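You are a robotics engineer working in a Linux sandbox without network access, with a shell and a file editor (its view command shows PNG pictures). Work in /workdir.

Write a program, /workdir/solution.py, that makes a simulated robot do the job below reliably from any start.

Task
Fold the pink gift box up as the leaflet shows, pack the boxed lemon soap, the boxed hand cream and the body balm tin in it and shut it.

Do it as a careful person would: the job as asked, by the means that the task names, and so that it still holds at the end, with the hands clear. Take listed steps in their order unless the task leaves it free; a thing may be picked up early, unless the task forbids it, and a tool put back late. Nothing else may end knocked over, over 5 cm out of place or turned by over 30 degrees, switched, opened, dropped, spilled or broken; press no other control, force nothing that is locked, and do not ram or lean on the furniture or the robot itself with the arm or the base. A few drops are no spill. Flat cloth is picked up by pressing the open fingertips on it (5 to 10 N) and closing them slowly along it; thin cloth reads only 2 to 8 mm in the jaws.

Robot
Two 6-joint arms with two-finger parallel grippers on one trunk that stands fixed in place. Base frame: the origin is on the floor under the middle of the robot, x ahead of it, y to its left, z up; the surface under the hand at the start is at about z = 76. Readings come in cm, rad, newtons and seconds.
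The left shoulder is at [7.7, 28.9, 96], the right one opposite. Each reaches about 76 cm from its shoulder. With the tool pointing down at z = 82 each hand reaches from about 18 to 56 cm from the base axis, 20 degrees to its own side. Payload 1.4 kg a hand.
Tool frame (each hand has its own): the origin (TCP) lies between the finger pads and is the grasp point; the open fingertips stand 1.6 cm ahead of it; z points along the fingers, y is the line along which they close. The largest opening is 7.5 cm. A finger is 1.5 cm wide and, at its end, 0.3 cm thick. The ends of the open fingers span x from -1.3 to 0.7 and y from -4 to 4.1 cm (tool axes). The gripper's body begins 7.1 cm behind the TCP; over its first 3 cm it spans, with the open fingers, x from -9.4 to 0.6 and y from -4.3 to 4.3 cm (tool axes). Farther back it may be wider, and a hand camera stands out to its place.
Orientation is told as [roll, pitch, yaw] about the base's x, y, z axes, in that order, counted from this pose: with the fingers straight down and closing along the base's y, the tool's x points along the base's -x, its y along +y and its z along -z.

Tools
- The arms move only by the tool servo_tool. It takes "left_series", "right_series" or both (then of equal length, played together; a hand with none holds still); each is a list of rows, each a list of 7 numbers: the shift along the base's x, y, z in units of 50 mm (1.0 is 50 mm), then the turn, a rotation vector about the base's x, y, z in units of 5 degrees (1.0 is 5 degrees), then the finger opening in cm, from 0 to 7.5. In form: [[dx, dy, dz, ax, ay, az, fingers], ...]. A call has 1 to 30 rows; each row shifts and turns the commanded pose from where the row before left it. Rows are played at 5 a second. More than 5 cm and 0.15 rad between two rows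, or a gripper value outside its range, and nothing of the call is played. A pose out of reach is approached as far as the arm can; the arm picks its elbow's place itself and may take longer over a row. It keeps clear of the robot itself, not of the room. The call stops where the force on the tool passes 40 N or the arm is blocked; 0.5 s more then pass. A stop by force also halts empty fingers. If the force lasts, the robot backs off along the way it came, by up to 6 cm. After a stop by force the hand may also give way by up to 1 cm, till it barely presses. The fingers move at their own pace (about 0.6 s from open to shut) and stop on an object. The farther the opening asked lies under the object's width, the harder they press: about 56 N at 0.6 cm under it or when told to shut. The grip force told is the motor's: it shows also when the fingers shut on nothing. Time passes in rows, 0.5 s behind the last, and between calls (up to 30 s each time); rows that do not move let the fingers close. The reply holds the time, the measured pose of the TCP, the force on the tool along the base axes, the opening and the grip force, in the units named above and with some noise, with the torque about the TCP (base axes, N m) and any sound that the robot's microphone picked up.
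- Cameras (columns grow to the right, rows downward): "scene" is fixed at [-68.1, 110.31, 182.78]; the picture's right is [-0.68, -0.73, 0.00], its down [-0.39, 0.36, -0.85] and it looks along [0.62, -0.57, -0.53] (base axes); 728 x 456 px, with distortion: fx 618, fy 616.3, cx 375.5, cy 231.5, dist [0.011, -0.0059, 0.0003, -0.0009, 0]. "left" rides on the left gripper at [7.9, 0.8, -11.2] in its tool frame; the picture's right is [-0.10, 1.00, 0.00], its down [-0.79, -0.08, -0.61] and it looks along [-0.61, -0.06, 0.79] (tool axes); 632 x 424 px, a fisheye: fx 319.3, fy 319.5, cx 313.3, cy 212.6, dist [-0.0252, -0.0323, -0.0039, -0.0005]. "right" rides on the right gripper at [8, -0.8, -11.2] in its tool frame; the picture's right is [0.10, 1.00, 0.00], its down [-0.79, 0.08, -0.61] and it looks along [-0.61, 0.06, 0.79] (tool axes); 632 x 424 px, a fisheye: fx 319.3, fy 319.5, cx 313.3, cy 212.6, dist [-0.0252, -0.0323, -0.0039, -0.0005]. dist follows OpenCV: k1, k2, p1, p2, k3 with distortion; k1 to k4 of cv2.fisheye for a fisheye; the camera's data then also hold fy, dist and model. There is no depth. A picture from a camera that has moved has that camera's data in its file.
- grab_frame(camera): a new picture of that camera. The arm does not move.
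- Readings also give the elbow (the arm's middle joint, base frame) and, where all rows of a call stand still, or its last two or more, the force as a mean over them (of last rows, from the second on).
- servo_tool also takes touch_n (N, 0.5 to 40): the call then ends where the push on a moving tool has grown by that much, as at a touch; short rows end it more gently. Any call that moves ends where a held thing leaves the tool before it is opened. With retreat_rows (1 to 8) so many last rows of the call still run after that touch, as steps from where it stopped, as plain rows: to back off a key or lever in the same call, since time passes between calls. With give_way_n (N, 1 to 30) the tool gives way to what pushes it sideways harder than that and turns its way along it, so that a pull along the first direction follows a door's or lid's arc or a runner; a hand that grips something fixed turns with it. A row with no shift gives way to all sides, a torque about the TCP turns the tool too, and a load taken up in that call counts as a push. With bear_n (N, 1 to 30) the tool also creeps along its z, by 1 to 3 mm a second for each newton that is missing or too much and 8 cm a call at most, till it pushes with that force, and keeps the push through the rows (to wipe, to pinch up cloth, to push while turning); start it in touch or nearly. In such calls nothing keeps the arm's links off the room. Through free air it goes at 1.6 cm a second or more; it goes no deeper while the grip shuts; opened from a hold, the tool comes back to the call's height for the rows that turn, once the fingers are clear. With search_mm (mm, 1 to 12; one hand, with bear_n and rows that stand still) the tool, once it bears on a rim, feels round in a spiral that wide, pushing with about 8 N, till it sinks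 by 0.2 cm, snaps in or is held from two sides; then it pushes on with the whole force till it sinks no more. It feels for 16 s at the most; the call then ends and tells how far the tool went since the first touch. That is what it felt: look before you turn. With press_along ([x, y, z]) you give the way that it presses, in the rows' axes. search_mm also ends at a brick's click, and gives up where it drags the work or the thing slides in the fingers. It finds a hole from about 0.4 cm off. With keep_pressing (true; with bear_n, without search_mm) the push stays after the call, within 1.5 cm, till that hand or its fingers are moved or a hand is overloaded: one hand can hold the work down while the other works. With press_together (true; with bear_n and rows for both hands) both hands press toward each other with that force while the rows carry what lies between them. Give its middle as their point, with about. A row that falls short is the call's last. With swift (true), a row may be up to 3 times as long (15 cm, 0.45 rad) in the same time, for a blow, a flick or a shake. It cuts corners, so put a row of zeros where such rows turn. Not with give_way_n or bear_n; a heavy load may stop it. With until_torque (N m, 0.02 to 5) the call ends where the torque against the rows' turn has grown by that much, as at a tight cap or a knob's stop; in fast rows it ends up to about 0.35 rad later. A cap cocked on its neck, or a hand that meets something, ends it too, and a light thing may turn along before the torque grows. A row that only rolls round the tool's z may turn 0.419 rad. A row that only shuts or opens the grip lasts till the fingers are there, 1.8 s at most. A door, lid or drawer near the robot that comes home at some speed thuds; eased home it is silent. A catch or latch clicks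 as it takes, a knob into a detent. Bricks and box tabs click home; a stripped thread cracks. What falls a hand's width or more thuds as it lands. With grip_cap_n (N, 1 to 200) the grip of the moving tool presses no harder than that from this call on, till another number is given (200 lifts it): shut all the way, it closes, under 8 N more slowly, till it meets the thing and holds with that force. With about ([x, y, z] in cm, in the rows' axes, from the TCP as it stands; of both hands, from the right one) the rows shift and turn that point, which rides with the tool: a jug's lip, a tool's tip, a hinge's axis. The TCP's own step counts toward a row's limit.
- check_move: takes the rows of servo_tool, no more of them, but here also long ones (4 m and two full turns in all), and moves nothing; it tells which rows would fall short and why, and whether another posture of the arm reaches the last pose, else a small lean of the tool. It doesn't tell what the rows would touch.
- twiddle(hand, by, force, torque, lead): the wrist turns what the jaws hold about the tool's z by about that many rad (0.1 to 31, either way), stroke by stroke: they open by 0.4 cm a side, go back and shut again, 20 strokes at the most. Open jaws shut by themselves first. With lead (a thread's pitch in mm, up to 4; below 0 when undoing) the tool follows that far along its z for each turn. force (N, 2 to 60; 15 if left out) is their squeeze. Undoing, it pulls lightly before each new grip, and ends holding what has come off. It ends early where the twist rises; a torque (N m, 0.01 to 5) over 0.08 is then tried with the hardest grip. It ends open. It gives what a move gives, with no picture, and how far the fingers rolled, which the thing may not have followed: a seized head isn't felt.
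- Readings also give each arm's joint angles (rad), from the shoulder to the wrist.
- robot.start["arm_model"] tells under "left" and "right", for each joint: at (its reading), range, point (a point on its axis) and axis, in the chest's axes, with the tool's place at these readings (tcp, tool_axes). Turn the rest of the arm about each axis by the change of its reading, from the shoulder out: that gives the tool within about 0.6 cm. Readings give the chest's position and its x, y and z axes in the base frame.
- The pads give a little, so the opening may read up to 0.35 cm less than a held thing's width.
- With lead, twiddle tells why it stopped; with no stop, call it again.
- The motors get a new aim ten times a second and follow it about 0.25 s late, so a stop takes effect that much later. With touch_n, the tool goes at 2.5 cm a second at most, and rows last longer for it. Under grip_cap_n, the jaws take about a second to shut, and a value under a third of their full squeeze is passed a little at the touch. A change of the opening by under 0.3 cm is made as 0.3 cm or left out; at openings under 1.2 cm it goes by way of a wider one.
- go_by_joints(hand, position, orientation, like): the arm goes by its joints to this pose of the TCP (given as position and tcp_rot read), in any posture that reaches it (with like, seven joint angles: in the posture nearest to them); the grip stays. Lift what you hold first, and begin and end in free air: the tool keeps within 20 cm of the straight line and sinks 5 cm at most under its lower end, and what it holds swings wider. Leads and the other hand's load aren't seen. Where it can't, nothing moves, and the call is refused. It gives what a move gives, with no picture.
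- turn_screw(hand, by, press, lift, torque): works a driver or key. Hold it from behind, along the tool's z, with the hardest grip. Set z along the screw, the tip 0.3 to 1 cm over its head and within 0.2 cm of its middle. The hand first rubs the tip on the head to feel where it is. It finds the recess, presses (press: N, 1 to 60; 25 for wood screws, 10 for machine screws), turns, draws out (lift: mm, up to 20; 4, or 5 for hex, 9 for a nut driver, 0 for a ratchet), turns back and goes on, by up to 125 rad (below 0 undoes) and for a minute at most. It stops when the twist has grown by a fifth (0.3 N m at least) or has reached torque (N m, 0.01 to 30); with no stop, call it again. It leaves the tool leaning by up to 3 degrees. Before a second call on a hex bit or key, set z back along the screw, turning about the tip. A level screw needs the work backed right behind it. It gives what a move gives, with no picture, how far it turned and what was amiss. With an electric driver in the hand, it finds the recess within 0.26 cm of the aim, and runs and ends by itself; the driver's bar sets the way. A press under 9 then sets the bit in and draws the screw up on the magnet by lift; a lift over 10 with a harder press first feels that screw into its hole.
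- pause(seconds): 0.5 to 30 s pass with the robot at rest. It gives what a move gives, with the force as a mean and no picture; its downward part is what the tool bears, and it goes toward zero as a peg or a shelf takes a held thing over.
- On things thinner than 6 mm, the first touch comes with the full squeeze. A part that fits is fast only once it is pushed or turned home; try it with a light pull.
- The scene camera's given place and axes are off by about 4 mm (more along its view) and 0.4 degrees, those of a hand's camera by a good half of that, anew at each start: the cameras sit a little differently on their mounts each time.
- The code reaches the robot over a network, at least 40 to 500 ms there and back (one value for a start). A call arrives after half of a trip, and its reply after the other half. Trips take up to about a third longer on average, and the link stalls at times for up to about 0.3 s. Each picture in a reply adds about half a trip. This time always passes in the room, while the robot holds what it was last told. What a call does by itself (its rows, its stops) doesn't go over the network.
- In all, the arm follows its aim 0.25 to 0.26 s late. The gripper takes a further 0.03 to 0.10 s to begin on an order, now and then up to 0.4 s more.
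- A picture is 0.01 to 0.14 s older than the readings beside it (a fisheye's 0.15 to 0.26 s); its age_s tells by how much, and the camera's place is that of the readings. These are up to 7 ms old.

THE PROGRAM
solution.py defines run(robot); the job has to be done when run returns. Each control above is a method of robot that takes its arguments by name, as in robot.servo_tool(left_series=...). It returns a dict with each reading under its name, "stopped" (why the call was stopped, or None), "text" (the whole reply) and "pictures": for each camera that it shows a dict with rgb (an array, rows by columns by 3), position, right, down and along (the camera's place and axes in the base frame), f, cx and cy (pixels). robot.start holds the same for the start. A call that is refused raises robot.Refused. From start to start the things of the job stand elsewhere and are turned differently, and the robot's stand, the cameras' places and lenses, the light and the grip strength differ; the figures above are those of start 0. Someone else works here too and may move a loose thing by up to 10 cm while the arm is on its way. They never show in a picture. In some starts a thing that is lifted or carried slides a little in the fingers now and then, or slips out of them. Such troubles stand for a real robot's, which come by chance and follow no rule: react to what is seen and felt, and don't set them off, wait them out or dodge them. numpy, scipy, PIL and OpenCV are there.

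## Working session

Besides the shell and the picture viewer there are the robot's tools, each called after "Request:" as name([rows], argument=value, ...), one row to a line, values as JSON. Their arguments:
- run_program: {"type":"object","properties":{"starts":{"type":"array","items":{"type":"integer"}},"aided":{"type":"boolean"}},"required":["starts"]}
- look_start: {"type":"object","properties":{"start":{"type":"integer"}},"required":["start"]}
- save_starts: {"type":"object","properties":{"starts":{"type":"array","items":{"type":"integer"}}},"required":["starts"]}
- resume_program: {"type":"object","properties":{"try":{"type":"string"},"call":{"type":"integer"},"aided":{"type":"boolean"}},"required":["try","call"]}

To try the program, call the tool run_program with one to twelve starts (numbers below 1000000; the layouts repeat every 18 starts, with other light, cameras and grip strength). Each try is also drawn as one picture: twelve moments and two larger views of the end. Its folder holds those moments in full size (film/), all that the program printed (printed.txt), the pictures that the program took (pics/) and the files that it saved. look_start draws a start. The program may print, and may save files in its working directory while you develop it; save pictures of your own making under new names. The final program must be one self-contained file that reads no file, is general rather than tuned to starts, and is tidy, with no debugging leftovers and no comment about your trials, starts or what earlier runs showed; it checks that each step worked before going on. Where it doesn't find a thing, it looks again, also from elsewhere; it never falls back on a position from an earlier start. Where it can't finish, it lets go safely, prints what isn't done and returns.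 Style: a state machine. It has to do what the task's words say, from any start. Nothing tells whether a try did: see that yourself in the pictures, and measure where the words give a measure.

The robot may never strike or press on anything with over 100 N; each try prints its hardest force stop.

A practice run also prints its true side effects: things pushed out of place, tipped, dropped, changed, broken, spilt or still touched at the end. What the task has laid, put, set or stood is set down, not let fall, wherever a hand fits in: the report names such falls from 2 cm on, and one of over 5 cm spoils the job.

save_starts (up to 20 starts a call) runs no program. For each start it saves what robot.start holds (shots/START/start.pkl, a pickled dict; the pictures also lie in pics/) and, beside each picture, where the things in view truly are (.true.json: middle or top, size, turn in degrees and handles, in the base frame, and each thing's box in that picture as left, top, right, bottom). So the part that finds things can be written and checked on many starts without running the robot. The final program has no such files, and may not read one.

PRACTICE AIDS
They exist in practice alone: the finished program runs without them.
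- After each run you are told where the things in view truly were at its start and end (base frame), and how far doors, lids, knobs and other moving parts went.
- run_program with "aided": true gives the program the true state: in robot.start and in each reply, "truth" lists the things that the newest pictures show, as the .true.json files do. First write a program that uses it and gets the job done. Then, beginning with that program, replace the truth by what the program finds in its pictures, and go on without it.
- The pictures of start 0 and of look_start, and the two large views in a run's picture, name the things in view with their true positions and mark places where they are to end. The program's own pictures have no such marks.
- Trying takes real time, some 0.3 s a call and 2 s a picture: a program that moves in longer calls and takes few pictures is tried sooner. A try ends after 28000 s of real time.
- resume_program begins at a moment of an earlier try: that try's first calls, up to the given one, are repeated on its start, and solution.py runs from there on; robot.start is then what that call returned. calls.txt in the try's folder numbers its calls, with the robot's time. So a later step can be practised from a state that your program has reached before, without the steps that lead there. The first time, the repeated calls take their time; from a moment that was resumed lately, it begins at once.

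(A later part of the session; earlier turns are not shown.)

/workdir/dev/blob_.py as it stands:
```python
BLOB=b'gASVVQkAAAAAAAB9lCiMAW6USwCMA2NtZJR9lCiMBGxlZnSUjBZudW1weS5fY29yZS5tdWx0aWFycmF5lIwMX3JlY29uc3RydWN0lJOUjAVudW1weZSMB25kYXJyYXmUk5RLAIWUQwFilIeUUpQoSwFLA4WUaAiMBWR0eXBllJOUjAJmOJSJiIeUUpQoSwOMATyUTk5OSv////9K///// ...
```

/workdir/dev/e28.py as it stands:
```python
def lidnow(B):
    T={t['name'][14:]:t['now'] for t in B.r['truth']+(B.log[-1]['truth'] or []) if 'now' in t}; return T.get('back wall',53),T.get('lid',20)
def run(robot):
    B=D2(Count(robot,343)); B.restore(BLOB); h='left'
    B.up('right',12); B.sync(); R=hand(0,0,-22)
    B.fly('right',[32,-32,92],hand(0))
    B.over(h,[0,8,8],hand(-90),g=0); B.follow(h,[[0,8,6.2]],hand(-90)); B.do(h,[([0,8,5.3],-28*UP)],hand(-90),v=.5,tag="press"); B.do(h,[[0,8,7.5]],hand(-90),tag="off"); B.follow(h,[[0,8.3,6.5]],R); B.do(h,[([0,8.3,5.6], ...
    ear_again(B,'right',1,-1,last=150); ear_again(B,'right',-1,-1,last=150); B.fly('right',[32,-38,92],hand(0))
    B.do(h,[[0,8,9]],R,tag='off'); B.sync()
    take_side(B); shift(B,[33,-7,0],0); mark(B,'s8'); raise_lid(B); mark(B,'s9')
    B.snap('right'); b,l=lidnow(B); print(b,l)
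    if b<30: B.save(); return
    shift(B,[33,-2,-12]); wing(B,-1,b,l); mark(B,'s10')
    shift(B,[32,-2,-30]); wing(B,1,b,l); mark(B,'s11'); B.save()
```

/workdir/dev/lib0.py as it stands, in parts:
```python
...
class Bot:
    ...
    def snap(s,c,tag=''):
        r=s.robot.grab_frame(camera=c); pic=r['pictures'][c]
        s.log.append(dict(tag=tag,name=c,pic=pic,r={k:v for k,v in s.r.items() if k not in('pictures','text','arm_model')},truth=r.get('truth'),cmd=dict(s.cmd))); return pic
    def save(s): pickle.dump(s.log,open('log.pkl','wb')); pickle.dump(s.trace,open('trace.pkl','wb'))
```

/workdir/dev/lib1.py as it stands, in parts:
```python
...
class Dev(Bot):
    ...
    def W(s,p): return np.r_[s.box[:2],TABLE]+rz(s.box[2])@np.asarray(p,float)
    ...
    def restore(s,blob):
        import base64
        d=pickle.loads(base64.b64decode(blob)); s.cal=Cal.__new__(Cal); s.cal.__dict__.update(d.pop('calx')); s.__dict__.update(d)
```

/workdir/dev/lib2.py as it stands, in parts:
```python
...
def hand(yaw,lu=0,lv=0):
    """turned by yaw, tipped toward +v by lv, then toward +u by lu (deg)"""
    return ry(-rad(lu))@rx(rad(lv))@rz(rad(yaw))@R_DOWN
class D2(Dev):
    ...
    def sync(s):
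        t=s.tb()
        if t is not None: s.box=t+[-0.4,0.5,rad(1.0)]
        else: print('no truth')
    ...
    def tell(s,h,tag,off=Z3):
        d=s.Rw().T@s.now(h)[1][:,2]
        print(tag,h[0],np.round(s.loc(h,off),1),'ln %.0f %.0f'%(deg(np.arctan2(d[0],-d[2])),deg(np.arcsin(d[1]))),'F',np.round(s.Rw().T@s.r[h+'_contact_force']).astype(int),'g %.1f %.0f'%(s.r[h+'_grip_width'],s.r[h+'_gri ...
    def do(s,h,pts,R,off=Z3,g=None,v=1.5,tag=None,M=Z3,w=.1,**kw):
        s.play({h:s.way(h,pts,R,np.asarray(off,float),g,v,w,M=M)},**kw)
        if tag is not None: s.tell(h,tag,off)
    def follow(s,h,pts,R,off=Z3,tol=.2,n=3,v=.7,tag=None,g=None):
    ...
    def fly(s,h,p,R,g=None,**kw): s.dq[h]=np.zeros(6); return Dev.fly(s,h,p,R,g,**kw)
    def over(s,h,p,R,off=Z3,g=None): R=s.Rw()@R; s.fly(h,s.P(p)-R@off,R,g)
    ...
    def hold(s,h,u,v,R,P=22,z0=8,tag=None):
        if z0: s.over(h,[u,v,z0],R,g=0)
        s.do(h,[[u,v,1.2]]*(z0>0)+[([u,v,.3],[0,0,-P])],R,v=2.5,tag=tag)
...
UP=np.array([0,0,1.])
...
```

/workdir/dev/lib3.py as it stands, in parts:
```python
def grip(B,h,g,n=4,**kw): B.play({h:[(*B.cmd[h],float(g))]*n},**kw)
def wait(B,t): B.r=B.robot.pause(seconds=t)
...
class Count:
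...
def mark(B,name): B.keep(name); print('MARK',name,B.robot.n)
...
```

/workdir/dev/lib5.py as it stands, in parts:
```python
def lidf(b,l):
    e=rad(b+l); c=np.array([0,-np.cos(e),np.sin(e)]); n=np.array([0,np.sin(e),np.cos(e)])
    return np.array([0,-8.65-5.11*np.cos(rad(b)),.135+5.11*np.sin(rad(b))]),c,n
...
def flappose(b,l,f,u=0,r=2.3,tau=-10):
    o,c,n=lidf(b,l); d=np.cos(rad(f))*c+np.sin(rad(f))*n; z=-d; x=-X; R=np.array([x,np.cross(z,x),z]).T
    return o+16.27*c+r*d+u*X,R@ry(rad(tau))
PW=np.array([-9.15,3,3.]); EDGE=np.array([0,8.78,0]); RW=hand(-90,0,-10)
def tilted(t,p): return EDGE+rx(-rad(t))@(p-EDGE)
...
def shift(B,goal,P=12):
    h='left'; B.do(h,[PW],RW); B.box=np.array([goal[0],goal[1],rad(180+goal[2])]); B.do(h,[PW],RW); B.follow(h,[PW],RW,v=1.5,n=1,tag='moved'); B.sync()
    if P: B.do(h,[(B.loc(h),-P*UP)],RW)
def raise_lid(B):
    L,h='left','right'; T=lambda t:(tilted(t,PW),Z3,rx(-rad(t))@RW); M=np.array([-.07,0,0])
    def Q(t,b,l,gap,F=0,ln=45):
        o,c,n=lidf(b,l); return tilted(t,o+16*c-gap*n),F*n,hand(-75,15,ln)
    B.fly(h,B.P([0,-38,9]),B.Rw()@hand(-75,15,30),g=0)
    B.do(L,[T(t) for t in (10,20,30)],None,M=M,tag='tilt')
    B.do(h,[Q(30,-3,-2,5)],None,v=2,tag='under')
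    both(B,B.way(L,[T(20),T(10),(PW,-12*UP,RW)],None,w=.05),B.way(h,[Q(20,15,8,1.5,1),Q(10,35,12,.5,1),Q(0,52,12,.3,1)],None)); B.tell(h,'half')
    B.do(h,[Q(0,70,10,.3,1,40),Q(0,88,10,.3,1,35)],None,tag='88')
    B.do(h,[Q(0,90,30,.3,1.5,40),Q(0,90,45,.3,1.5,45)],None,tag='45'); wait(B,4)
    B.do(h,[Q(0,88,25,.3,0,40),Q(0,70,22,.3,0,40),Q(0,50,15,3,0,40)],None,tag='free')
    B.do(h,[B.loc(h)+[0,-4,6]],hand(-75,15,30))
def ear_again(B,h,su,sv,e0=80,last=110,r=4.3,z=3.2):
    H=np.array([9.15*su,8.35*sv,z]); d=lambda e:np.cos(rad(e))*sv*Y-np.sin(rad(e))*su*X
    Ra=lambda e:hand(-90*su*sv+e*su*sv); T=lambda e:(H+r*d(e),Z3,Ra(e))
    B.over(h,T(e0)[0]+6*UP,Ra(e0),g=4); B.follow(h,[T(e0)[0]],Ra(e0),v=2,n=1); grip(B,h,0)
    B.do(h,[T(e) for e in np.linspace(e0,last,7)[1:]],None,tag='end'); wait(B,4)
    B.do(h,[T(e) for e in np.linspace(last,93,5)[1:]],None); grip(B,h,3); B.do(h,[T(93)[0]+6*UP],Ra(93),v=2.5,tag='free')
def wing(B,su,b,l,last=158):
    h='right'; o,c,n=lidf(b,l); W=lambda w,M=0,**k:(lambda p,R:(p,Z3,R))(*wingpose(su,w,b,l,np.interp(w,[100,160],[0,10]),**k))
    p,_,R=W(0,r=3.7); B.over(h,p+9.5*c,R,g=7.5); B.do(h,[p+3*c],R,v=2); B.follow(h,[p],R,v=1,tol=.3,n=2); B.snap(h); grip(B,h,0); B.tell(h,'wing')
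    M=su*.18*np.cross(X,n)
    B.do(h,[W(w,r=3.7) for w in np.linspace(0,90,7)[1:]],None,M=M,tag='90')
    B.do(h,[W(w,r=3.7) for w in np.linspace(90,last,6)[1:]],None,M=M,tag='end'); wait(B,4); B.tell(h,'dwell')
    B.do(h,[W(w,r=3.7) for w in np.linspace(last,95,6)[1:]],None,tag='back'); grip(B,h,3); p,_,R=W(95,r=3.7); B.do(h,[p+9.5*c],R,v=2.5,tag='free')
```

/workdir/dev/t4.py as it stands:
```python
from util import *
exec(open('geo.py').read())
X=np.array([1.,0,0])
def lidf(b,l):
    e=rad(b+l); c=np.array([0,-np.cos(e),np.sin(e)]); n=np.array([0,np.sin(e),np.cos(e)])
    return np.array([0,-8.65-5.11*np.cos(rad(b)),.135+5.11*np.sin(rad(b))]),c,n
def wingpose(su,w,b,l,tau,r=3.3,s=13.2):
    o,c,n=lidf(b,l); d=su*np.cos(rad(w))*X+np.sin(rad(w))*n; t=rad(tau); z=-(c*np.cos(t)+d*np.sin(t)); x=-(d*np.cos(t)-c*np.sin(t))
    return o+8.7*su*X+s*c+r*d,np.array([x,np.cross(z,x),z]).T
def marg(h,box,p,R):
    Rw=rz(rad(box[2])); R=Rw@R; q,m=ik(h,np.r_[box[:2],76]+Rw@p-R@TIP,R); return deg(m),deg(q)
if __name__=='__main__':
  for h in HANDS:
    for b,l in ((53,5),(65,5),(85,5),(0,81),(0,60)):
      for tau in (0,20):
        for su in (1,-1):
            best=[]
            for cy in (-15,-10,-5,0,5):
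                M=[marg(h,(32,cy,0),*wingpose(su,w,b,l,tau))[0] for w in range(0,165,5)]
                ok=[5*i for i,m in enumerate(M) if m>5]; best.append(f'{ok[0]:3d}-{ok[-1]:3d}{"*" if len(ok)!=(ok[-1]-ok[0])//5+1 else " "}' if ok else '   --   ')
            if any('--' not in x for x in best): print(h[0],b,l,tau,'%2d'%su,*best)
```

```bash
cd /workdir/dev; cat e21.py e22.py e24.py e25.py; cut -c1-130 ../runs/043_start5/printed.txt; cut -c1-130 ../runs/042_start5/printed.txt
```

```text
def run(robot):
    B=D2(Count(robot,180)); B.restore(BLOB); h='left'; su=-1; sd=1
    B.up('left'); B.sync(); park(B,'left'); holdb(B,'right',-4,u=2)
    R=hand(-90,15,-20); H=np.array([-9.15,4,.13]); T=lambda a,r=4.2:tipat(H,su*X,UP,r,a,R)
    p=T(52,4.2)*[1,1,0]+su*X; B.over(h,p+8*UP,R,g=0); B.do(h,[p+2.5*UP],R)
    for a,dw in ((100,0),(100,10),(100,30),(100,120),(100,300),(125,0),(125,10),(125,30),(125,120)):
        B.follow(h,[T(k) for k in np.linspace(70,a,3)],R,n=2); t0=tr(B,'right side')
        while dw>0: B.r=B.robot.pause(seconds=min(dw,30)); dw-=30
        t1=tr(B,'right side'); B.do(h,[T(k) for k in np.linspace(a-10,52,5)],R,v=.5); print(a,dw,t0,t1,tr(B,'right side'),B.r['time'])
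def run(robot):
    B=D2(Count(robot,180)); B.restore(BLOB)
    B.up('left'); B.sync(); park(B,'left'); holdb(B,'right',-4,u=2)
    overfold3(B,'left',-1,60); park(B,'right'); B.sync(); move_box(B,'left',-1,2,[33,-10,np.pi]); park(B,'left'); holdb(B,'right',-11); mark(B,'s1')
    for su in (-1,1): turn_ear(B,'left',su,1,142,4.5,3.4); B.sync()
    park(B,'left'); park(B,'right'); holdb(B,'left',12,15)
    for su in (-1,1): turn_ear(B,'right',su,-1,142,4.5,3.4); B.sync()
    park(B,'right'); park(B,'left'); B.sync(); mark(B,'s2'); h='left'; u=-1.5
    pinch(B,h,np.array([u,19.38,0]),Y,0,cap=11,steps=(14,28))
    pinch(B,h,np.array([u,19.3,0]),Y,0,cap=11,steps=(15,28)); mark(B,'s3'); B.save()
def run(robot):
    B=D2(Count(robot,209)); B.restore(BLOB); pass
    for su in (-1,1): turn_ear(B,'left',su,1,151,4.5,3.4); B.sync()
    park(B,'left'); park(B,'right'); holdb(B,'left',12,15)
    for su in (-1,1): turn_ear(B,'right',su,-1,148,4.5,3.4); B.sync()
    park(B,'right'); park(B,'left'); B.sync(); move_box(B,'left',-1,2,[31.6,-15,np.pi]); mark(B,'s2'); h='left'; u=-2.5
    pinch(B,h,np.array([u,19.38,0]),Y,0,cap=11,steps=(13,25))
    pinch(B,h,np.array([u,19.3,0]),Y,0,cap=11,steps=(13,25)); B.fly(h,[28,10,90],hand(0)); mark(B,'s3')
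    prefold(B,h,-4); mark(B,'s4'); u=-2.5
    b0=tr(B,'wall top')+tr(B,'inner wall'); b0=60 if b0>200 else b0
    approach(B,h,u); mark(B,'s5')
    track(B,h,*fork(86,max(b0,55),u,Mb=0),'land')
    for b in (70,80,90,100,110,120,132,144,156,168):
        track(B,h,*fork(86,b,u,r=np.interp(b,[120,168],[3,2.8]),Mb=22*np.clip((b-b0)/45,0,1)),b)
    B.snap('right')
    B.do(h,[([u,8.35,2.4],[0,-3,-4],hand(0),0.)],None,v=.4,w=.06); grip(B,h,0,2); B.tell(h,'shut'); print(B.r['text'][-200:]); B.snap('right'); B.snap(h); mark(B,'s6'); B.save()
def run(robot):
    B=D2(Count(robot,291)); B.restore(BLOB); h='left'
    prefold(B,h,-3); mark(B,'s4'); u=-2.5
    b0=tr(B,'wall top')+tr(B,'inner wall'); b0=60 if b0>200 else b0; f0=tr(B,'front wall'); f0=32 if f0>100 else f0
    B.sync(); approach(B,h,u,f0); mark(B,'s5')
    if tr(B,'front wall')<70: return
    track(B,h,*fork(86,max(b0,55),u,Mb=0),'land')
    for b in (70,80,90,100,110,120,132,144,156,168):
        track(B,h,*fork(86,b,u,r=np.interp(b,[120,168],[3,2.8]),Mb=22*np.clip((b-b0)/45,0,1)),b)
    B.snap('right')
    B.do(h,[([u,8.35,2.4],[0,-3,-4],hand(0),0.)],None,v=.4,w=.06); grip(B,h,0,2); B.tell(h,'shut'); B.snap('right'); B.snap(h); mark(B,'s6'); B.save()
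under l [-2.4 18.1  0.7] ln 1 -37 F [0 2 0] g 3.5 0 Fbe=80 Ffe=87 Fs=85 Nbe=81 Nfe=81 Ns=86 fw=2 iw=10 wt=4 |32.1,-14.8,180,t0
raised l [-2.5 15.1  5.3] ln 0 -34 F [1 4 0] g 3.5 2 Fbe=80 Ffe=87 Fs=85 Nbe=81 Nfe=81 Ns=86 fw=24 iw=21 wt=14 |32.1,-14.8,180,t0
pinched l [-2.5 14.3  6. ] ln -0 -34 F [1 1 0] g 0.2 56 Fbe=80 Ffe=87 Fs=85 Nbe=81 Nfe=81 Ns=86 fw=38 iw=12 wt=6 |32.1,-14.8,180,t
66 l [-2.7 11.7  7.8] ln -0 -1 F [-3  3 -1] g 0.2 57 Fbe=80 Ffe=87 Fs=85 Nbe=81 Nfe=83 Ns=84 fw=54 iw=22 wt=14 |32.1,-14.8,180,t0
102 l [-2.6 13.1  3.3] ln 0 22 F [-2  3  3] g 0.2 57 Fbe=80 Ffe=87 Fs=85 Nbe=81 Nfe=83 Ns=84 fw=2 iw=96 wt=14 |32.1,-14.8,180,t0
free l [-2.9 13.3 10.3] ln -0 -9 F [ 2 -3  0] g 5.0 0 Fbe=80 Ffe=87 Fs=85 Nbe=81 Nfe=83 Ns=84 fw=16 iw=55 wt=5 |32.1,-14.8,180,t0
MARK s4 309
in l [-2.3 13.2  0.5] ln -1 -48 F [-1  2  1] g 7.5 0 Fbe=80 Ffe=87 Fs=85 Nbe=81 Nfe=83 Ns=84 fw=16 iw=55 wt=5 |32.1,-14.8,180,t0
70 l [-2.2  9.9  3.7] ln -1 -55 F [ 0  4 -2] g 7.5 2 Fbe=80 Ffe=87 Fs=85 Nbe=81 Nfe=85 Ns=83 fw=66 iw=55 wt=5 |32.1,-14.8,180,t0
f800 l [-2.2  9.1  4. ] ln 1 -55 F [ 2  3 -4] g 7.5 2 Fbe=80 Ffe=88 Fs=85 Nbe=81 Nfe=87 Ns=83 fw=77 iw=55 wt=5 |32.1,-14.8,180,t0
f860 l [-2.2  8.9  4.1] ln 1 -55 F [0 4 0] g 7.5 1 Fbe=80 Ffe=88 Fs=85 Nbe=81 Nfe=88 Ns=83 fw=81 iw=55 wt=5 |32.1,-14.8,180,t0
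f880 l [-2.3  8.8  4.1] ln 0 -54 F [ 0  4 -1] g 7.5 1 Fbe=80 Ffe=88 Fs=85 Nbe=81 Nfe=88 Ns=83 fw=81 iw=55 wt=5 |32.1,-14.8,180,t0
MARK s5 317
land e [ 0.9 -1.3] t-54/-56 w4.8/4.9 Ffe=92 Fs=85 Nfe=92 Ns=83 fw=91 iw=55 wt=4 |32.1,-14.8,180,t0
70 e [ 0.3 -0.3] t-47/-50 w4.7/4.6 Ffe=89 Fs=85 Nfe=88 Ns=83 fw=83 iw=64 wt=6 |32.1,-14.8,180,t0
80 e [-0.2  0.3] t-40/-43 w4.5/4.6 Ffe=88 Fs=85 Nfe=88 Ns=83 fw=78 iw=85 wt=9 |32.1,-14.8,180,t0
90 e [-0.4  0.4] t-33/-35 w4.3/4.3 Ffe=88 Fs=85 Nfe=89 Ns=83 fw=78 iw=97 wt=11 |32.1,-14.8,180,t0
100 e [-0.   0.1] t-26/-28 w4.0/4.0 Ffe=88 Fs=85 Nfe=93 Ns=84 fw=81 iw=98 wt=11 |32.1,-14.8,180,t0
110 e [-0.   0.4] t-18/-20 w3.8/3.8 Ffe=89 Fs=86 Nfe=89 Ns=86 fw=84 iw=111 wt=12 |32.1,-14.8,180,t0
120 e [0.3 0.4] t-11/-13 w3.5/3.5 Ffe=89 Fs=87 Nfe=89 Ns=87 fw=86 iw=116 wt=12 |32.1,-14.8,180,t0
132 e [0.5 0.2] t-1/-4 w3.2/3.0 Ffe=89 Fs=88 Nfe=89 Ns=88 fw=88 iw=123 wt=12 |32.1,-14.8,180,t0
144 e [ 0.5 -0.3] t-0/-4 w2.7/2.5 Ffe=90 Fs=88 Nfe=90 Ns=88 fw=89 iw=129 wt=12 |32.1,-14.8,180,t0
156 e [ 0.8 -0.5] t-1/-5 w2.2/2.3 Ffe=90 Fs=87 Nfe=90 Ns=87 fw=90 iw=131 wt=13 |32.1,-14.8,180,t0
168 e [ 0.8 -0.7] t-1/-6 w1.6/1.8 Ffe=90 Fs=87 Nfe=90 Ns=87 fw=90 iw=129 wt=25 |32.1,-14.8,180,t0
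shut l [-2.1  7.8  3.2] ln 0 -2 F [0 2 7] g 0.8 57 Fbe=80 Ffe=90 Fs=88 Nbe=81 Nfe=90 Ns=88 fw=91 iw=124 wt=54 |32.1,-14.8,180,t0
MARK s6 333
shut l [-7.  12.2  3.4] ln -0 -0 F [-1  0  0] g 0.2 57 Fbe=-2 Nbe=-10 Nfe=34 Ns=89 |33.1,-10.2,-179,t1
end l [-7.   3.6  3.4] ln 0 -2 F [-1 -2 -3] g 0.2 57 Fbe=-2 Nbe=-10 Nfe=151 Ns=88 |33.2,-10.2,-180,t0
free l [-4.8  9.5  8.6] ln -1 1 F [ 0  0 -1] g 3.0 0 Fbe=-2 Nbe=-10 Nfe=81 Ns=85 |33.2,-10.2,-180,t0
shut l [ 9.3 12.8  2.9] ln -0 0 F [ 2 -2  0] g 0.2 57 Fbe=-2 Fs=90 Nbe=-10 Ns=85 |33.2,-10.2,-180,t0
end l [6.9 4.2 2.8] ln 0 -0 F [-1 -2  0] g 0.2 56 Fbe=-2 Ffe=149 Fs=90 Nbe=-10 Nfe=81 |33.2,-10.2,-180,t0
free l [4.5 9.4 8.3] ln -1 1 F [-1 -1 -1] g 3.0 0 Fbe=-2 Ffe=80 Fs=85 Nbe=-10 Nfe=81 |33.2,-10.2,-180,t0
shut r [ -6.9 -11.9   3.5] ln 0 1 F [-1  1  0] g 0.2 57 Ffe=80 Fs=85 Nbe=31 Nfe=81 Ns=89 wt=1 |33.3,-10.2,-179,t0
end r [-6.9 -5.3  3.6] ln -1 -2 F [ 3 -2  2] g 0.2 57 Fbe=-2 Ffe=80 Fs=85 Nbe=147 Nfe=81 Ns=90 wt=1 |33.3,-10.2,-179,t1
free r [-5.2 -9.3  9. ] ln -1 -0 F [ 0  0 -1] g 3.0 0 Fbe=-2 Ffe=80 Fs=85 Nbe=81 Nfe=81 Ns=86 wt=1 |33.3,-10.2,-179,t0
shut r [  9.2 -12.8   2.9] ln -0 -0 F [2 1 0] g 0.2 57 Ffe=80 Fs=90 Nbe=81 Nfe=81 wt=1 |33.3,-10.3,-179,t0
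end r [ 6.8 -5.   3.1] ln 0 -1 F [ 2 -1  0] g 0.2 57 Fbe=146 Ffe=80 Fs=90 Nbe=81 Nfe=81 Ns=86 bw=-1 wt=1 |33.3,-10.3,-179,t1
free r [ 4.4 -9.5  8.9] ln -1 -1 F [ 1  1 -1] g 3.0 0 Fbe=80 Ffe=80 Fs=85 Nbe=81 Nfe=81 Ns=86 wt=1 |33.3,-10.3,-179,t0
pinched l [-9.   2.3  2.8] ln -0 0 F [0 1 1] g 0.2 57 Ffe=80 Fs=85 Nbe=81 Nfe=81 Ns=90 wt=1 |33.2,-10.0,-179,t0
moved2 l [-9.2  2.1  2.9] ln 0 0 F [0 0 0] g 0.2 57 Ffe=80 Fs=85 Nbe=81 Nfe=81 Ns=89 wt=1 |32.0,-15.5,180,t0
MARK s2 268
shut l [-2.8 12.9  0.4] ln -1 -3 F [ 0 -2 23] g 6.4 11 Ffe=80 Fs=85 Nbe=81 Nfe=81 Ns=86 wt=1 |32.0,-15.1,180,t0
13 l [-2.8 12.7  0.5] ln -1 12 F [ 0  1 24] g 6.3 7 Ffe=80 Fs=85 Nbe=81 Nfe=81 Ns=86 iw=9 wt=10 |32.0,-15.1,180,t0
25 l [-2.6 13.8  0.6] ln 0 26 F [-3  3 24] g 5.4 16 Ffe=80 Fs=86 Nbe=81 Nfe=81 Ns=86 iw=19 wt=12 |32.1,-15.1,180,t0
off l [-2.4 13.2  5.5] ln -0 26 F [-1  0 -1] g 7.5 0 Ffe=83 Fs=85 Nbe=81 Nfe=81 Ns=86 iw=6 wt=1 |32.1,-15.2,180,t0
shut l [-2.3 12.6  0.5] ln -1 -3 F [-1 -1 24] g 6.3 10 Ffe=83 Fs=85 Nbe=81 Nfe=81 Ns=86 iw=6 wt=1 |32.1,-14.8,180,t0
13 l [-2.4 12.7  0.5] ln -1 12 F [ 0 -1 24] g 6.0 9 Ffe=83 Fs=85 Nbe=81 Nfe=81 Ns=86 iw=16 wt=10 |32.1,-14.8,180,t0
25 l [-2.4 13.4  0.5] ln -1 25 F [-2  1 23] g 5.3 7 Ffe=87 Fs=85 Nbe=81 Nfe=81 Ns=86 iw=24 wt=15 |32.1,-14.8,180,t0
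REACH left [-2.21 12.33  6.37] [ 53.63  53.84  57.78  86.42 104.83  57.23] -0.0021293362037932972
off l [-1.9 12.9  5.4] ln -1 26 F [ 0 -1 -2] g 7.5 0 Ffe=87 Fs=85 Nbe=81 Nfe=81 Ns=86 iw=8 wt=3 |32.1,-14.8,180,t0
MARK s3 291
under l [-3.6 19.   0.4] ln 0 -33 F [0 5 1] g 0.0 40 Fbe=80 Ffe=87 Fs=85 Nbe=81 Nfe=81 Ns=86 iw=8 wt=3 |32.1,-14.8,180,t0
52 l [-3.6 18.1  2.7] ln -0 -30 F [ 0 10  2] g 0.0 40 Fbe=80 Ffe=87 Fs=85 Nbe=81 Nfe=81 Ns=86 iw=25 wt=14 |32.1,-14.8,180,t0
110 l [-2.9 12.8  4.7] ln 2 -47 F [-1  4  2] g 0.0 40 Fbe=80 Ffe=87 Fs=85 Nbe=81 Nfe=81 Ns=86 iw=79 wt=27 |32.1,-14.8,180,t0
f1 l [-4.1 13.1  4.2] ln -0 -46 F [0 2 1] g 0.0 40 Fbe=80 Ffe=87 Fs=85 Nbe=81 Nfe=81 Ns=86 iw=79 wt=24 |32.1,-14.8,180,t0
free l [-4.1 17.3  2.5] ln -1 -32 F [0 0 0] g 0.0 41 Fbe=80 Ffe=87 Fs=85 Nbe=81 Nfe=81 Ns=86 iw=44 wt=11 |32.1,-14.8,180,t0
MARK s4 307
in l [-2.  14.3  0.5] ln 0 -46 F [-1  3  1] g 7.5 1 Fbe=80 Ffe=87 Fs=85 Nbe=81 Nfe=83 Ns=82 iw=46 wt=11 |31.7,-15.1,-179,t0
20 l [-1.9 14.   1.6] ln -1 -45 F [ 1  8 -2] g 7.5 1 Fbe=80 Ffe=87 Fs=85 Nbe=81 Nfe=83 Ns=82 fw=12 iw=46 wt=12 |31.7,-15.1,-179,t0
70 l [-2.3 13.4  1.9] ln 1 -49 F [-1 19  3] g 7.5 1 Fbe=80 Ffe=87 Fs=85 Nbe=81 Nfe=83 Ns=82 fw=15 iw=55 wt=18 |31.7,-15.4,-178,t0
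f800 l [-2.4  4.4  8.1] ln -4 -64 F [-1  0  1] g 7.5 0 Fbe=80 Ffe=87 Fs=85 Nbe=81 Nfe=85 Ns=82 fw=2 iw=46 wt=18 |31.7,-16.3,-177,t
f860 l [-2.4  8.2  4.8] ln -0 -57 F [0 0 0] g 7.5 0 Fbe=80 Ffe=87 Fs=85 Nbe=81 Nfe=85 Ns=82 fw=2 iw=46 wt=18 |31.7,-16.3,-177,t0
f880 l [-2.7  9.2  3.6] ln -1 -54 F [-1  1  3] g 7.5 0 Fbe=80 Ffe=87 Fs=85 Nbe=81 Nfe=85 Ns=82 fw=2 iw=44 wt=17 |31.7,-16.3,-177,t
MARK s5 319
land e [ 1.7 -2.4] t-57/-62 w4.9/4.9 Ffe=87 Fs=85 Nfe=85 Ns=82 fw=2 iw=44 wt=17 |31.7,-16.3,-177,t0
70 e [-0.6  0.9] t-47/-49 w4.7/4.6 Ffe=87 Fs=85 Nfe=85 Ns=82 fw=1 iw=43 wt=17 |31.7,-16.3,-177,t0
80 e [-1.2  1.9] t-40/-39 w4.5/4.6 Ffe=87 Fs=85 Nfe=85 Ns=82 fw=2 iw=40 wt=16 |31.7,-16.3,-177,t0
90 e [-1.7  1.7] t-33/-29 w4.3/4.3 Ffe=87 Fs=85 Nfe=85 Ns=82 fw=2 iw=40 wt=16 |31.7,-16.3,-177,t0
100 e [-1.7  1.4] t-26/-20 w4.0/4.0 Ffe=87 Fs=85 Nfe=85 Ns=82 fw=2 iw=40 wt=16 |31.7,-16.3,-177,t0
110 e [0.2 0.1] t-18/-14 w3.8/4.0 Ffe=87 Fs=85 Nfe=85 Ns=82 fw=2 iw=40 wt=16 |31.7,-16.3,-177,t0
120 e [ 1.  -0.5] t-11/-9 w3.5/3.7 Ffe=87 Fs=85 Nfe=85 Ns=82 fw=2 iw=40 wt=16 |31.7,-16.3,-177,t0
132 e [ 1.6 -0.7] t-1/-2 w3.2/3.1 Ffe=87 Fs=85 Nfe=85 Ns=82 fw=2 iw=40 wt=16 |31.7,-16.3,-177,t0
144 e [ 2.  -0.1] t-0/-3 w2.7/2.8 Ffe=87 Fs=85 Nfe=85 Ns=82 fw=2 iw=40 wt=16 |31.7,-16.3,-177,t0
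156 e [ 2.5 -0.8] t-1/-7 w2.2/2.2 Ffe=87 Fs=85 Nfe=85 Ns=82 fw=2 iw=40 wt=16 |31.7,-16.3,-177,t0
168 e [ 2.7 -1.3] t-1/-11 w1.6/1.6 Ffe=87 Fs=85 Nfe=85 Ns=82 fw=2 iw=40 wt=16 |31.7,-16.2,-177,t0
shut l [-1.8  6.6  1.9] ln 1 -4 F [-2  2  0] g 0.0 42 Fbe=80 Ffe=87 Fs=85 Nbe=81 Nfe=85 Ns=82 fw=2 iw=40 wt=16 |31.7,-16.2,-177,t0
 [15.7, -27.8, 121.21]
left joints allow a turn about the tool's z of: [0.873, -1.047]
chest position: [-0.03, 0.01, 96.0]
chest axes: [[1.0, 0.0, 0.0003], [0.0, 1.0, -0.0001], [-0.0003, 0.0001, 1.0]]
MARK s6 335
```

```bash
cd /workdir/dev; python3 - <<'E'
s=open('e28.py').read()
a=s.index('B.follow(h,[[0,8.3,6.5]]'); b=s.index('    take_side')
s=s[:a]+'''B.hold(h,0,3,R,15,z0=9)
    ear_again(B,'right',1,-1,last=125); ear_again(B,'right',-1,-1,last=125); B.fly('right',[32,-38,92],hand(0))
    B.do(h,[[0,3,9]],R,tag='off'); B.sync()
'''+s[b:]
s=s.replace('R=hand(0,0,-22)','R=hand(0,0,-20)')
open('e28.py','w').write(s)
s=open('lib5.py').read()
s=s.replace('np.linspace(last,93,5)','np.linspace(last,97,5)').replace('T(93)[0]+6*UP],Ra(93)','T(97)[0]+6*UP],Ra(97)')
open('lib5.py','w').write(s)
E
./mk.sh lib0.py lib1.py lib2.py lib3.py lib4.py lib5.py blob_.py e28.py && python3 mock.py
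```

```text
built
mock ok 64 calls!!MOCK hands 19 (-0.4, 'bb')
```

```bash
cd /workdir/dev; sed -i "s/ear_again(B,'right',-1,-1,last=125)/ear_again(B,'right',-1,-1,last=110)/" e28.py; ./mk.sh lib0.py lib1.py lib2.py lib3.py lib4.py lib5.py blob_.py e28.py && python3 mock.py
```

```text
built
mock ok 64 calls
```

Request:
resume_program(try="044_start5", call=343, aided=true)

```text
start 5: the program ran to its end; ended at 829 s after 45 calls; force stops 0; side effects: gb box lid is still touched; gb box right side is still touched; gb box flap is still touched; picture: runs/047_start5/film.png
truly, at the start (base frame, cm): pink gift box middle [35.7, -5.3, 76.1], turned -178.0 degrees; boxed lemon soap middle [58.9, 0.0, 78.3], turned -98.0 degrees; pink gift box inside top [35.7, -5.4, 76.3], turned -178.0 degrees; boxed hand cream middle [56.5, -13.8, 78.3], turned -98.0 degrees; body balm tin middle [54.4, -26.2, 78.2], turned -100.0 degrees; pink gift box right front ear middle [23.5, 5.5, 76.1], turned to -0.0 degrees (shut 90.0, open 0.0); pink gift box back wall middle [36.2, -16.5, 76.1], turned to -0.0 degrees (shut 90.0, open 0.0); pink gift box lid middle [36.6, -27.2, 76.1], turned to 0.0 degrees (shut 90.0, open 0.0); pink gift box front wall middle [35.2, 6.0, 76.1], turned to -0.0 degrees (shut 90.0, open 0.0); pink gift box wall top middle [35.1, 8.8, 76.1], turned to -0.0 degrees (shut 90.0, open 0.0); pink gift box right side middle [24.0, -5.8, 76.1], turned to 0.0 degrees (shut 90.0, open 0.0); pink gift box right lid wing middle [26.0, -28.0, 76.1], turned to 0.0 degrees (shut 90.0, open 0.0); pink gift box right back ear middle [24.5, -16.9, 76.1], turned to 0.0 degrees (shut 90.0, open 0.0); pink gift box inner wall middle [35.0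, 11.7, 76.1], turned to -0.0 degrees (shut 90.0, open 0.0); pink gift box left lid wing middle [47.3, -27.0, 76.1], turned to 0.0 degrees (shut 90.0, open 0.0); pink gift box left back ear middle [47.9, -15.9, 76.1], turned to 0.0 degrees (shut 90.0, open 0.0)
truly, at the end (base frame, cm): pink gift box middle [34.0, -4.8, 76.1], turned -169.0 degrees; boxed lemon soap middle [58.9, 0.0, 78.3], turned -98.0 degrees; pink gift box inside top [34.1, -4.9, 76.3], turned -169.0 degrees; boxed hand cream middle [56.5, -13.8, 78.3], turned -98.0 degrees; body balm tin middle [54.4, -26.2, 78.2], turned -100.0 degrees; pink gift box right side middle [25.1, -6.4, 78.7], turned to 91.5 degrees (shut 90.0, open 0.0); pink gift box lid middle [35.5, -12.7, 89.4], turned to 3.6 degrees (shut 90.0, open 0.0); pink gift box right front ear middle [26.5, 2.3, 78.6], turned to 89.6 degrees (shut 90.0, open 0.0); pink gift box lid flap middle [35.4, -12.0, 99.6], turned to -1.9 degrees (shut 90.0, open 0.0); pink gift box left lid wing middle [46.0, -10.7, 89.7], turned to 0.1 degrees (shut 90.0, open 0.0); pink gift box inner wall middle [32.6, 3.1, 78.8], turned to 95.1 degrees (shut 90.0, open 0.0); pink gift box wall top middle [32.5, 3.5, 81.3], turned to 84.1 degrees (shut 90.0, open 0.0); pink gift box front wall middle [32.4, 3.8, 78.7], turned to 89.5 degrees (shut 90.0, open 0.0); pink gift box right back ear middle [29.5, -14.1, 78.6], turned to 90.1 degrees (shut 90.0, open 0.0); pink gift box right lid wing middle [25.0, -14.6, 89.7], turned to 0.2 degrees (shut 90.0, open 0.0); pink gift box back wall middle [35.6, -13.2, 78.7], turned to 90.5 degrees (shut 90.0, open 0.0)
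truly, parts that move: pink gift box right front ear turns from 90 (shut) to 0 (open) degrees: -0 at the start, -0 to 90 on the way, 89.6 at the end; pink gift box back wall turns from 90 (shut) to 0 (open) degrees: -0 at the start, -2.1 to 90.5 on the way, 90.5 at the end; pink gift box lid turns from 90 (shut) to 0 (open) degrees: 0 at the start, -0.9 to 12.8 on the way, 3.6 at the end; pink gift box front wall turns from 90 (shut) to 0 (open) degrees: -0 at the start, -0 to 90.5 on the way, 89.5 at the end; pink gift box wall top turns from 90 (shut) to 0 (open) degrees: -0 at the start, -0 to 84.2 on the way, 84.1 at the end; pink gift box right side turns from 90 (shut) to 0 (open) degrees: 0 at the start, 0 to 91.5 on the way, 91.5 at the end; pink gift box right lid wing turns from 90 (shut) to 0 (open) degrees: 0 at the start, 0 to 0.2 on the way, 0.2 at the end; pink gift box right back ear turns from 90 (shut) to 0 (open) degrees: 0 at the start, 0 to 109.5 on the way, 90.1 at the end
press l [-0.1  7.9  5.5] ln -0 -0 F [-2  1 28] g 0.0 44 Fbe=80 Ffe=90 Fs=89 Nbe=81 Nfe=90 Ns=89 fw=90 iw=97 wt=83 |32.0,-14.9,-180,t0
off l [-0.1  8.6  6.3] ln -1 1 F [-1  0 -1] g 0.0 44 Fbe=80 Ffe=90 Fs=89 Nbe=81 Nfe=90 Ns=89 fw=90 iw=95 wt=84 |32.0,-14.8,-180,t0
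end r [ 5.4 -5.9  2.9] ln -0 0 F [ 1  1 -2] g 0.2 57 Fbe=124 Ffe=90 Fs=89 Nbe=81 Nfe=90 Ns=89 fw=90 iw=95 wt=84 |32.0,-14.9,-180,t0
free r [ 4.4 -8.   8.7] ln -1 -0 F [ 0 -1 -1] g 3.0 0 Fbe=85 Ffe=90 Fs=89 Nbe=81 Nfe=90 Ns=89 fw=90 iw=95 wt=84 |32.0,-14.9,-180,t0
end r [-5.4 -7.1  3.1] ln -0 -0 F [-2 -1 -2] g 0.2 57 Fbe=85 Ffe=90 Fs=89 Nbe=109 Nfe=90 Ns=89 fw=89 iw=95 wt=84 |32.0,-14.9,-180,t0
free r [-5.3 -8.   8.9] ln -1 -0 F [ 0  1 -1] g 3.0 0 Fbe=85 Ffe=90 Fs=89 Nbe=85 Nfe=90 Ns=89 fw=90 iw=95 wt=84 |32.0,-14.9,-180,t0
off l [0.2 3.5 7.8] ln -1 -19 F [ 0  0 -1] g 0.0 44 Fbe=85 Ffe=90 Fs=89 Nbe=85 Nfe=90 Ns=89 fw=90 iw=95 wt=84 |31.8,-14.0,-179,t0
side l [-9.2  3.2  2.9] ln 0 -10 F [0 0 1] g 0.2 57 Ffe=90 Fs=89 Nbe=85 Nfe=90 Ns=89 fw=90 iw=95 wt=84 |31.8,-14.0,-179,t0
moved1 l [-9.   3.1  2.8] ln 0 -10 F [ 1 -1 -1] g 0.2 57 Ffe=90 Fs=89 Nbe=85 Nfe=90 Ns=90 fw=90 iw=95 wt=84 |33.5,-7.6,179,t0
MARK s8 382
tilt l [-8.9  5.7  4.8] ln -0 -38 F [ 1 -2 -1] g 0.2 57 Fbe=85 Ffe=90 Fs=89 Nbe=85 Nfe=90 Ns=90 bw=-2 fw=90 iw=95 wt=84 |33.6,-5.9,179,t29
under r [ -0.1 -27.7  13.1] ln 15 45 F [ 1 -2  0] g 0.0 44 Ffe=90 Nbe=85 Nfe=90 Ns=90 fw=90 iw=95 wt=84 |33.6,-5.9,179,t29
half r [ -0.1 -19.2  18.4] ln 15 45 F [ 1 -2 -1] g 0.0 44 Ffe=90 Nbe=87 Nfe=90 Ns=90 fw=90 iw=95 l=13 lf=1 wt=84 |34.0,-7.4,180,t0
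TEXT the left forearm leant on something, up to 4 N
88 r [-0.1 -7.6 21. ] ln 15 35 F [ 0 -5  1] g 0.0 44 Nbe=89 Nfe=90 Ns=90 bw=86 fw=90 iw=95 l=11 lf=-4 wt=84 |34.0,-7.4,180,t0
TEXT right hand out of reach, approached as far as the arm can: row 7 (row 7: the arm would meet the other arm; short by 0.9 cm and 0.017 rad)
TEXT the left forearm leant on something, up to 15 N
STOP None
```

```bash
cd /workdir; cut -c1-150 $(ls -d runs/* | tail -1)/printed.txt | sed 's/Ffe=90 //; s/Nfe=90 //; s/fw=90 //' | head -24
```

```text
press l [-0.1  7.9  5.5] ln -0 -0 F [-2  1 28] g 0.0 44 Fbe=80 Fs=89 Nbe=81 Ns=89 iw=97 wt=83 |32.0,-14.9,-180,t0
off l [-0.1  8.6  6.3] ln -1 1 F [-1  0 -1] g 0.0 44 Fbe=80 Fs=89 Nbe=81 Ns=89 iw=95 wt=84 |32.0,-14.8,-180,t0
end r [ 5.4 -5.9  2.9] ln -0 0 F [ 1  1 -2] g 0.2 57 Fbe=124 Fs=89 Nbe=81 Ns=89 iw=95 wt=84 |32.0,-14.9,-180,t0
free r [ 4.4 -8.   8.7] ln -1 -0 F [ 0 -1 -1] g 3.0 0 Fbe=85 Fs=89 Nbe=81 Ns=89 iw=95 wt=84 |32.0,-14.9,-180,t0
end r [-5.4 -7.1  3.1] ln -0 -0 F [-2 -1 -2] g 0.2 57 Fbe=85 Fs=89 Nbe=109 Ns=89 fw=89 iw=95 wt=84 |32.0,-14.9,-180,t0
free r [-5.3 -8.   8.9] ln -1 -0 F [ 0  1 -1] g 3.0 0 Fbe=85 Fs=89 Nbe=85 Ns=89 iw=95 wt=84 |32.0,-14.9,-180,t0
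off l [0.2 3.5 7.8] ln -1 -19 F [ 0  0 -1] g 0.0 44 Fbe=85 Fs=89 Nbe=85 Ns=89 iw=95 wt=84 |31.8,-14.0,-179,t0
side l [-9.2  3.2  2.9] ln 0 -10 F [0 0 1] g 0.2 57 Fs=89 Nbe=85 Ns=89 iw=95 wt=84 |31.8,-14.0,-179,t0
moved1 l [-9.   3.1  2.8] ln 0 -10 F [ 1 -1 -1] g 0.2 57 Fs=89 Nbe=85 Ns=90 iw=95 wt=84 |33.5,-7.6,179,t0
MARK s8 382
tilt l [-8.9  5.7  4.8] ln -0 -38 F [ 1 -2 -1] g 0.2 57 Fbe=85 Fs=89 Nbe=85 Ns=90 bw=-2 iw=95 wt=84 |33.6,-5.9,179,t29
under r [ -0.1 -27.7  13.1] ln 15 45 F [ 1 -2  0] g 0.0 44 Nbe=85 Ns=90 iw=95 wt=84 |33.6,-5.9,179,t29
half r [ -0.1 -19.2  18.4] ln 15 45 F [ 1 -2 -1] g 0.0 44 Nbe=87 Ns=90 iw=95 l=13 lf=1 wt=84 |34.0,-7.4,180,t0
TEXT the left forearm leant on something, up to 4 N
88 r [-0.1 -7.6 21. ] ln 15 35 F [ 0 -5  1] g 0.0 44 Nbe=89 Ns=90 bw=86 iw=95 l=11 lf=-4 wt=84 |34.0,-7.4,180,t0
TEXT right hand out of reach, approached as far as the arm can: row 7 (row 7: the arm would meet the other arm; short by 0.9 cm and 0.017 rad)
TEXT the left forearm leant on something, up to 15 N
STOP None
```

View /workdir/runs/047_start5/film.png

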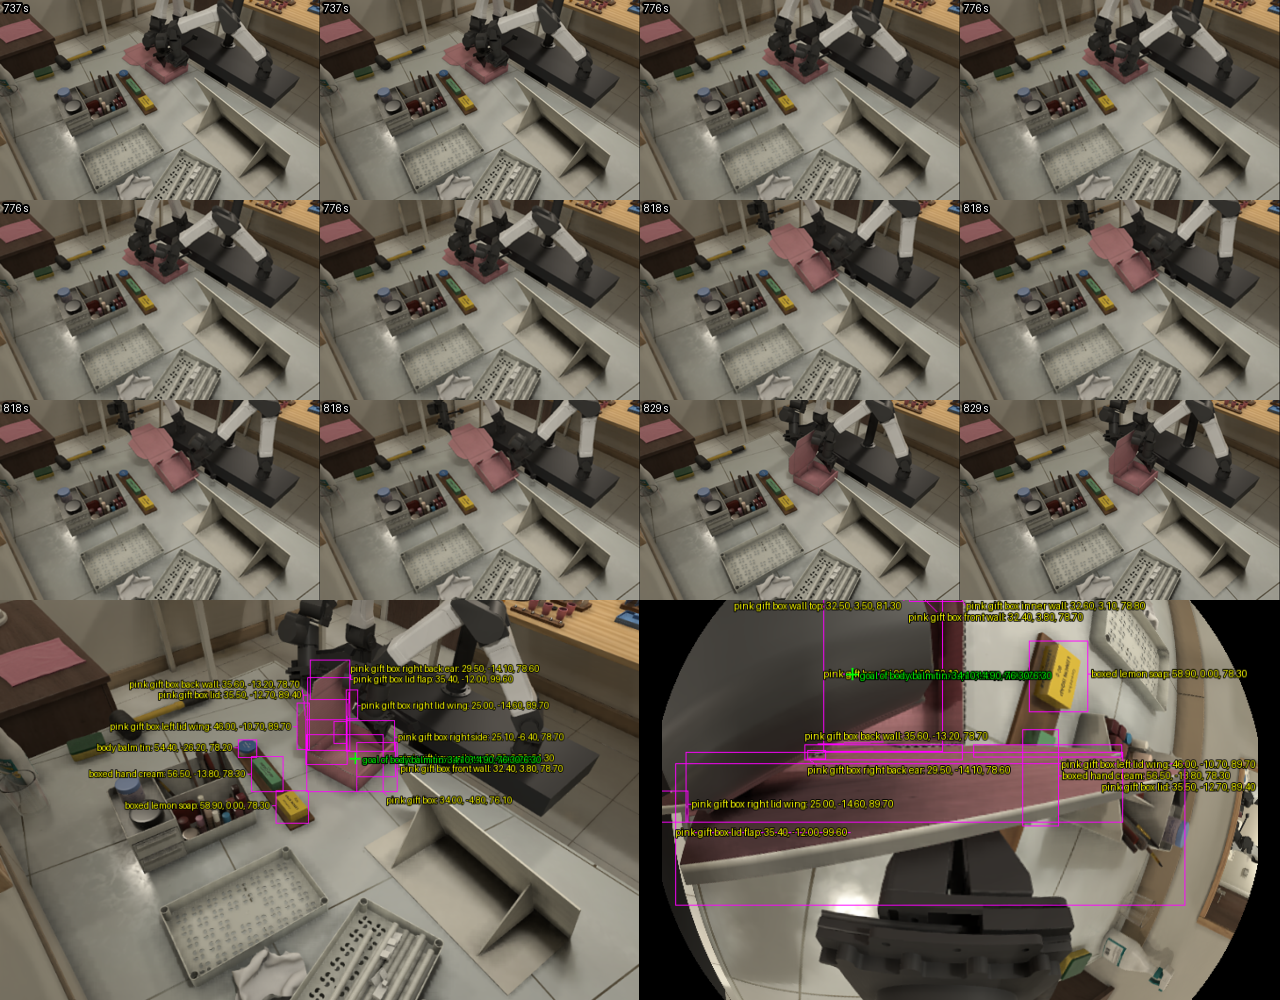

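```bash
cd /workdir/dev; cat > t8.py <<'E'
from t4 import *
for su,boxes in ((-1,((33,-2,-12),(33,0,-12),(33,2,-10),(33,-5,-12))),(1,((32,-2,-30),(32,0,-25),(33,2,-20)))):
  for box in boxes:
    for tau in (0,10,20):
        print(su,box,tau,[round(marg('right',box,*wingpose(su,w,53,4,tau))[0]) for w in (0,15,30)],[[round(marg('right',box,*wingpose(su,w,b,4,tau))[0]) for w in (45,90,125,160)] for b in (55,65,75)])
E
python3 t8.py
```

```text
-1 (33, -2, -12) 0 [-12, 10, 26] [[31, 36, 36, 36], [32, 32, 32, 32], [26, 25, 25, 26]]
-1 (33, -2, -12) 10 [15, 21, 26] [[33, 31, 29, 28], [30, 25, 23, 24], [22, 17, 15, 17]]
-1 (33, -2, -12) 20 [15, 21, 27] [[32, 26, 21, 20], [26, 18, 14, 15], [18, 8, 5, 8]]
-1 (33, 0, -12) 0 [0, 19, 26] [[32, 40, 39, 39], [34, 34, 34, 34], [27, 26, 25, 26]]
-1 (33, 0, -12) 10 [17, 22, 27] [[35, 34, 31, 31], [31, 26, 24, 25], [23, 16, 15, 17]]
-1 (33, 0, -12) 20 [16, 22, 29] [[35, 27, 23, 22], [27, 18, 15, 16], [17, 7, 4, 8]]
-1 (33, 2, -10) 0 [0, 18, 27] [[33, 41, 41, 41], [35, 35, 34, 35], [27, 25, 25, 26]]
-1 (33, 2, -10) 10 [17, 22, 28] [[36, 35, 32, 32], [32, 26, 24, 25], [23, 16, 14, 17]]
-1 (33, 2, -10) 20 [15, 22, 30] [[37, 28, 23, 22], [28, 18, 14, 16], [18, 6, 3, 7]]
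-1 (33, -5, -12) 0 [-46, -13, 10] [[26, 31, 32, 32], [28, 30, 30, 30], [24, 25, 24, 25]]
-1 (33, -5, -12) 10 [-9, 17, 25] [[29, 28, 25, 24], [27, 24, 22, 21], [22, 17, 15, 16]]
-1 (33, -5, -12) 20 [12, 20, 25] [[28, 24, 19, 16], [25, 18, 14, 13], [18, 10, 6, 8]]
1 (32, -2, -30) 0 [43, 43, 43] [[41, 42, 41, 12], [33, 34, 36, 20], [23, 24, 26, 26]]
1 (32, -2, -30) 10 [32, 31, 31] [[30, 35, 41, 23], [21, 25, 32, 29], [10, 13, 21, 29]]
1 (32, -2, -30) 20 [21, 20, 20] [[19, 27, 38, 28], [10, 16, 27, 37], [-3, 3, 15, 30]]
1 (32, 0, -25) 0 [43, 43, 42] [[41, 42, 43, 8], [32, 33, 36, 16], [21, 22, 25, 22]]
1 (32, 0, -25) 10 [32, 30, 30] [[29, 35, 42, 18], [19, 24, 32, 24], [7, 12, 20, 28]]
1 (32, 0, -25) 20 [19, 18, 17] [[17, 27, 39, 28], [7, 15, 28, 32], [-8, 0, 15, 31]]
1 (33, 2, -20) 0 [42, 41, 41] [[39, 42, 39, 3], [30, 32, 35, 11], [17, 20, 24, 17]]
1 (33, 2, -20) 10 [29, 27, 27] [[26, 33, 43, 13], [16, 22, 32, 18], [1, 8, 19, 23]]
1 (33, 2, -20) 20 [15, 13, 13] [[13, 25, 40, 21], [1, 12, 28, 25], [-23, -5, 14, 28]]
```

```bash
cd /workdir/dev; python3 - <<'E'
s=open('lib5.py').read()
s=s.replace("PW=np.array([-9.15,3,3.])","PW=np.array([-9.15,4,2.8])").replace("RW=hand(-90,0,-10)","RW=hand(-90,0,-27)")
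s=s.replace("[T(t) for t in (10,20,30)]","[T(t) for t in (10,20,27)]").replace("Q(30,-3,-2,5)","Q(27,-3,-2,5)").replace("[T(20),T(10),","[T(18),T(9),").replace("Q(20,15,8,1.5,1),Q(10,35,12,.5,1)","Q(18,15,8,1.5,1),Q(9,35,12,.5,1)")
s=s.replace("""Q(0,88,10,.3,1,35)],None,tag='88')
    B.do(h,[Q(0,90,30,.3,1.5,40),Q(0,90,45,.3,1.5,45)],None,tag='45'); wait(B,4)
    B.do(h,[Q(0,88,25,.3,0,40),Q(0,70,22,.3,0,40),Q(0,50,15,3,0,40)],None,tag='free')""","""Q(0,90,14,.3,1,40)],None,tag='90'); wait(B,4)
    B.do(h,[Q(0,70,10,.3,0,40),Q(0,50,4,3,0,40)],None,tag='free')""")
s=s.replace("np.interp(w,[100,160],[0,10])","10")
s+='''def flap(B,b,l,last=108):
    h='right'; o,c,n=lidf(b,l); W=lambda b,l,f:(lambda p,R:(p,Z3,R))(*flappose(b,l,f))
    p,_,R=W(b,l,0); B.over(h,p+6*c,R,g=7.5); B.follow(h,[p],R,v=1,tol=.3,n=2); grip(B,h,0); B.tell(h,'flap')
    B.do(h,[W(b+(20-b)*t,l+(10-l)*t,last*t) for t in np.linspace(0,1,9)[1:]],None,M=np.array([-.15,0,0]),tag='end'); wait(B,4)
    B.do(h,[W(20+(55-20)*t,10+(l-10)*t,last+(45-last)*t) for t in np.linspace(0,1,7)[1:]],None,tag='back'); grip(B,h,5)
    p,_,R=W(55,l,45); B.do(h,[p-6*R[:,2]],R,tag='free')
'''
open('lib5.py','w').write(s)
E
cat > e29.py <<'E'
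def lidnow(B):
    T={t['name'][14:]:t['now'] for t in B.r['truth']+(B.log[-1]['truth'] or []) if 'now' in t}; return T.get('back wall',53),T.get('lid',4)
def run(robot):
    B=D2(Count(robot,382)); B.restore(BLOB); h='left'
    grip(B,h,3); B.follow(h,[PW],RW,tol=.3,n=2); grip(B,h,0)
    raise_lid(B); mark(B,'s9')
    B.snap('left'); b,l=lidnow(B); print(b,l)
    if b<30: B.save(); return
    shift(B,[33,0,-12]); wing(B,-1,b,l); mark(B,'s10'); B.snap('left'); b,l=lidnow(B)
    shift(B,[32,-1,-30]); wing(B,1,b,l); mark(B,'s11'); B.snap('left'); b,l=lidnow(B)
    shift(B,[33,-8,-5]); flap(B,b,l); mark(B,'s12'); B.save()
E
python3 blob.py 47 s8; ./mk.sh lib0.py lib1.py lib2.py lib3.py lib4.py lib5.py blob_.py e29.py && python3 mock.py
```

```text
built
mock ok 48 calls
```

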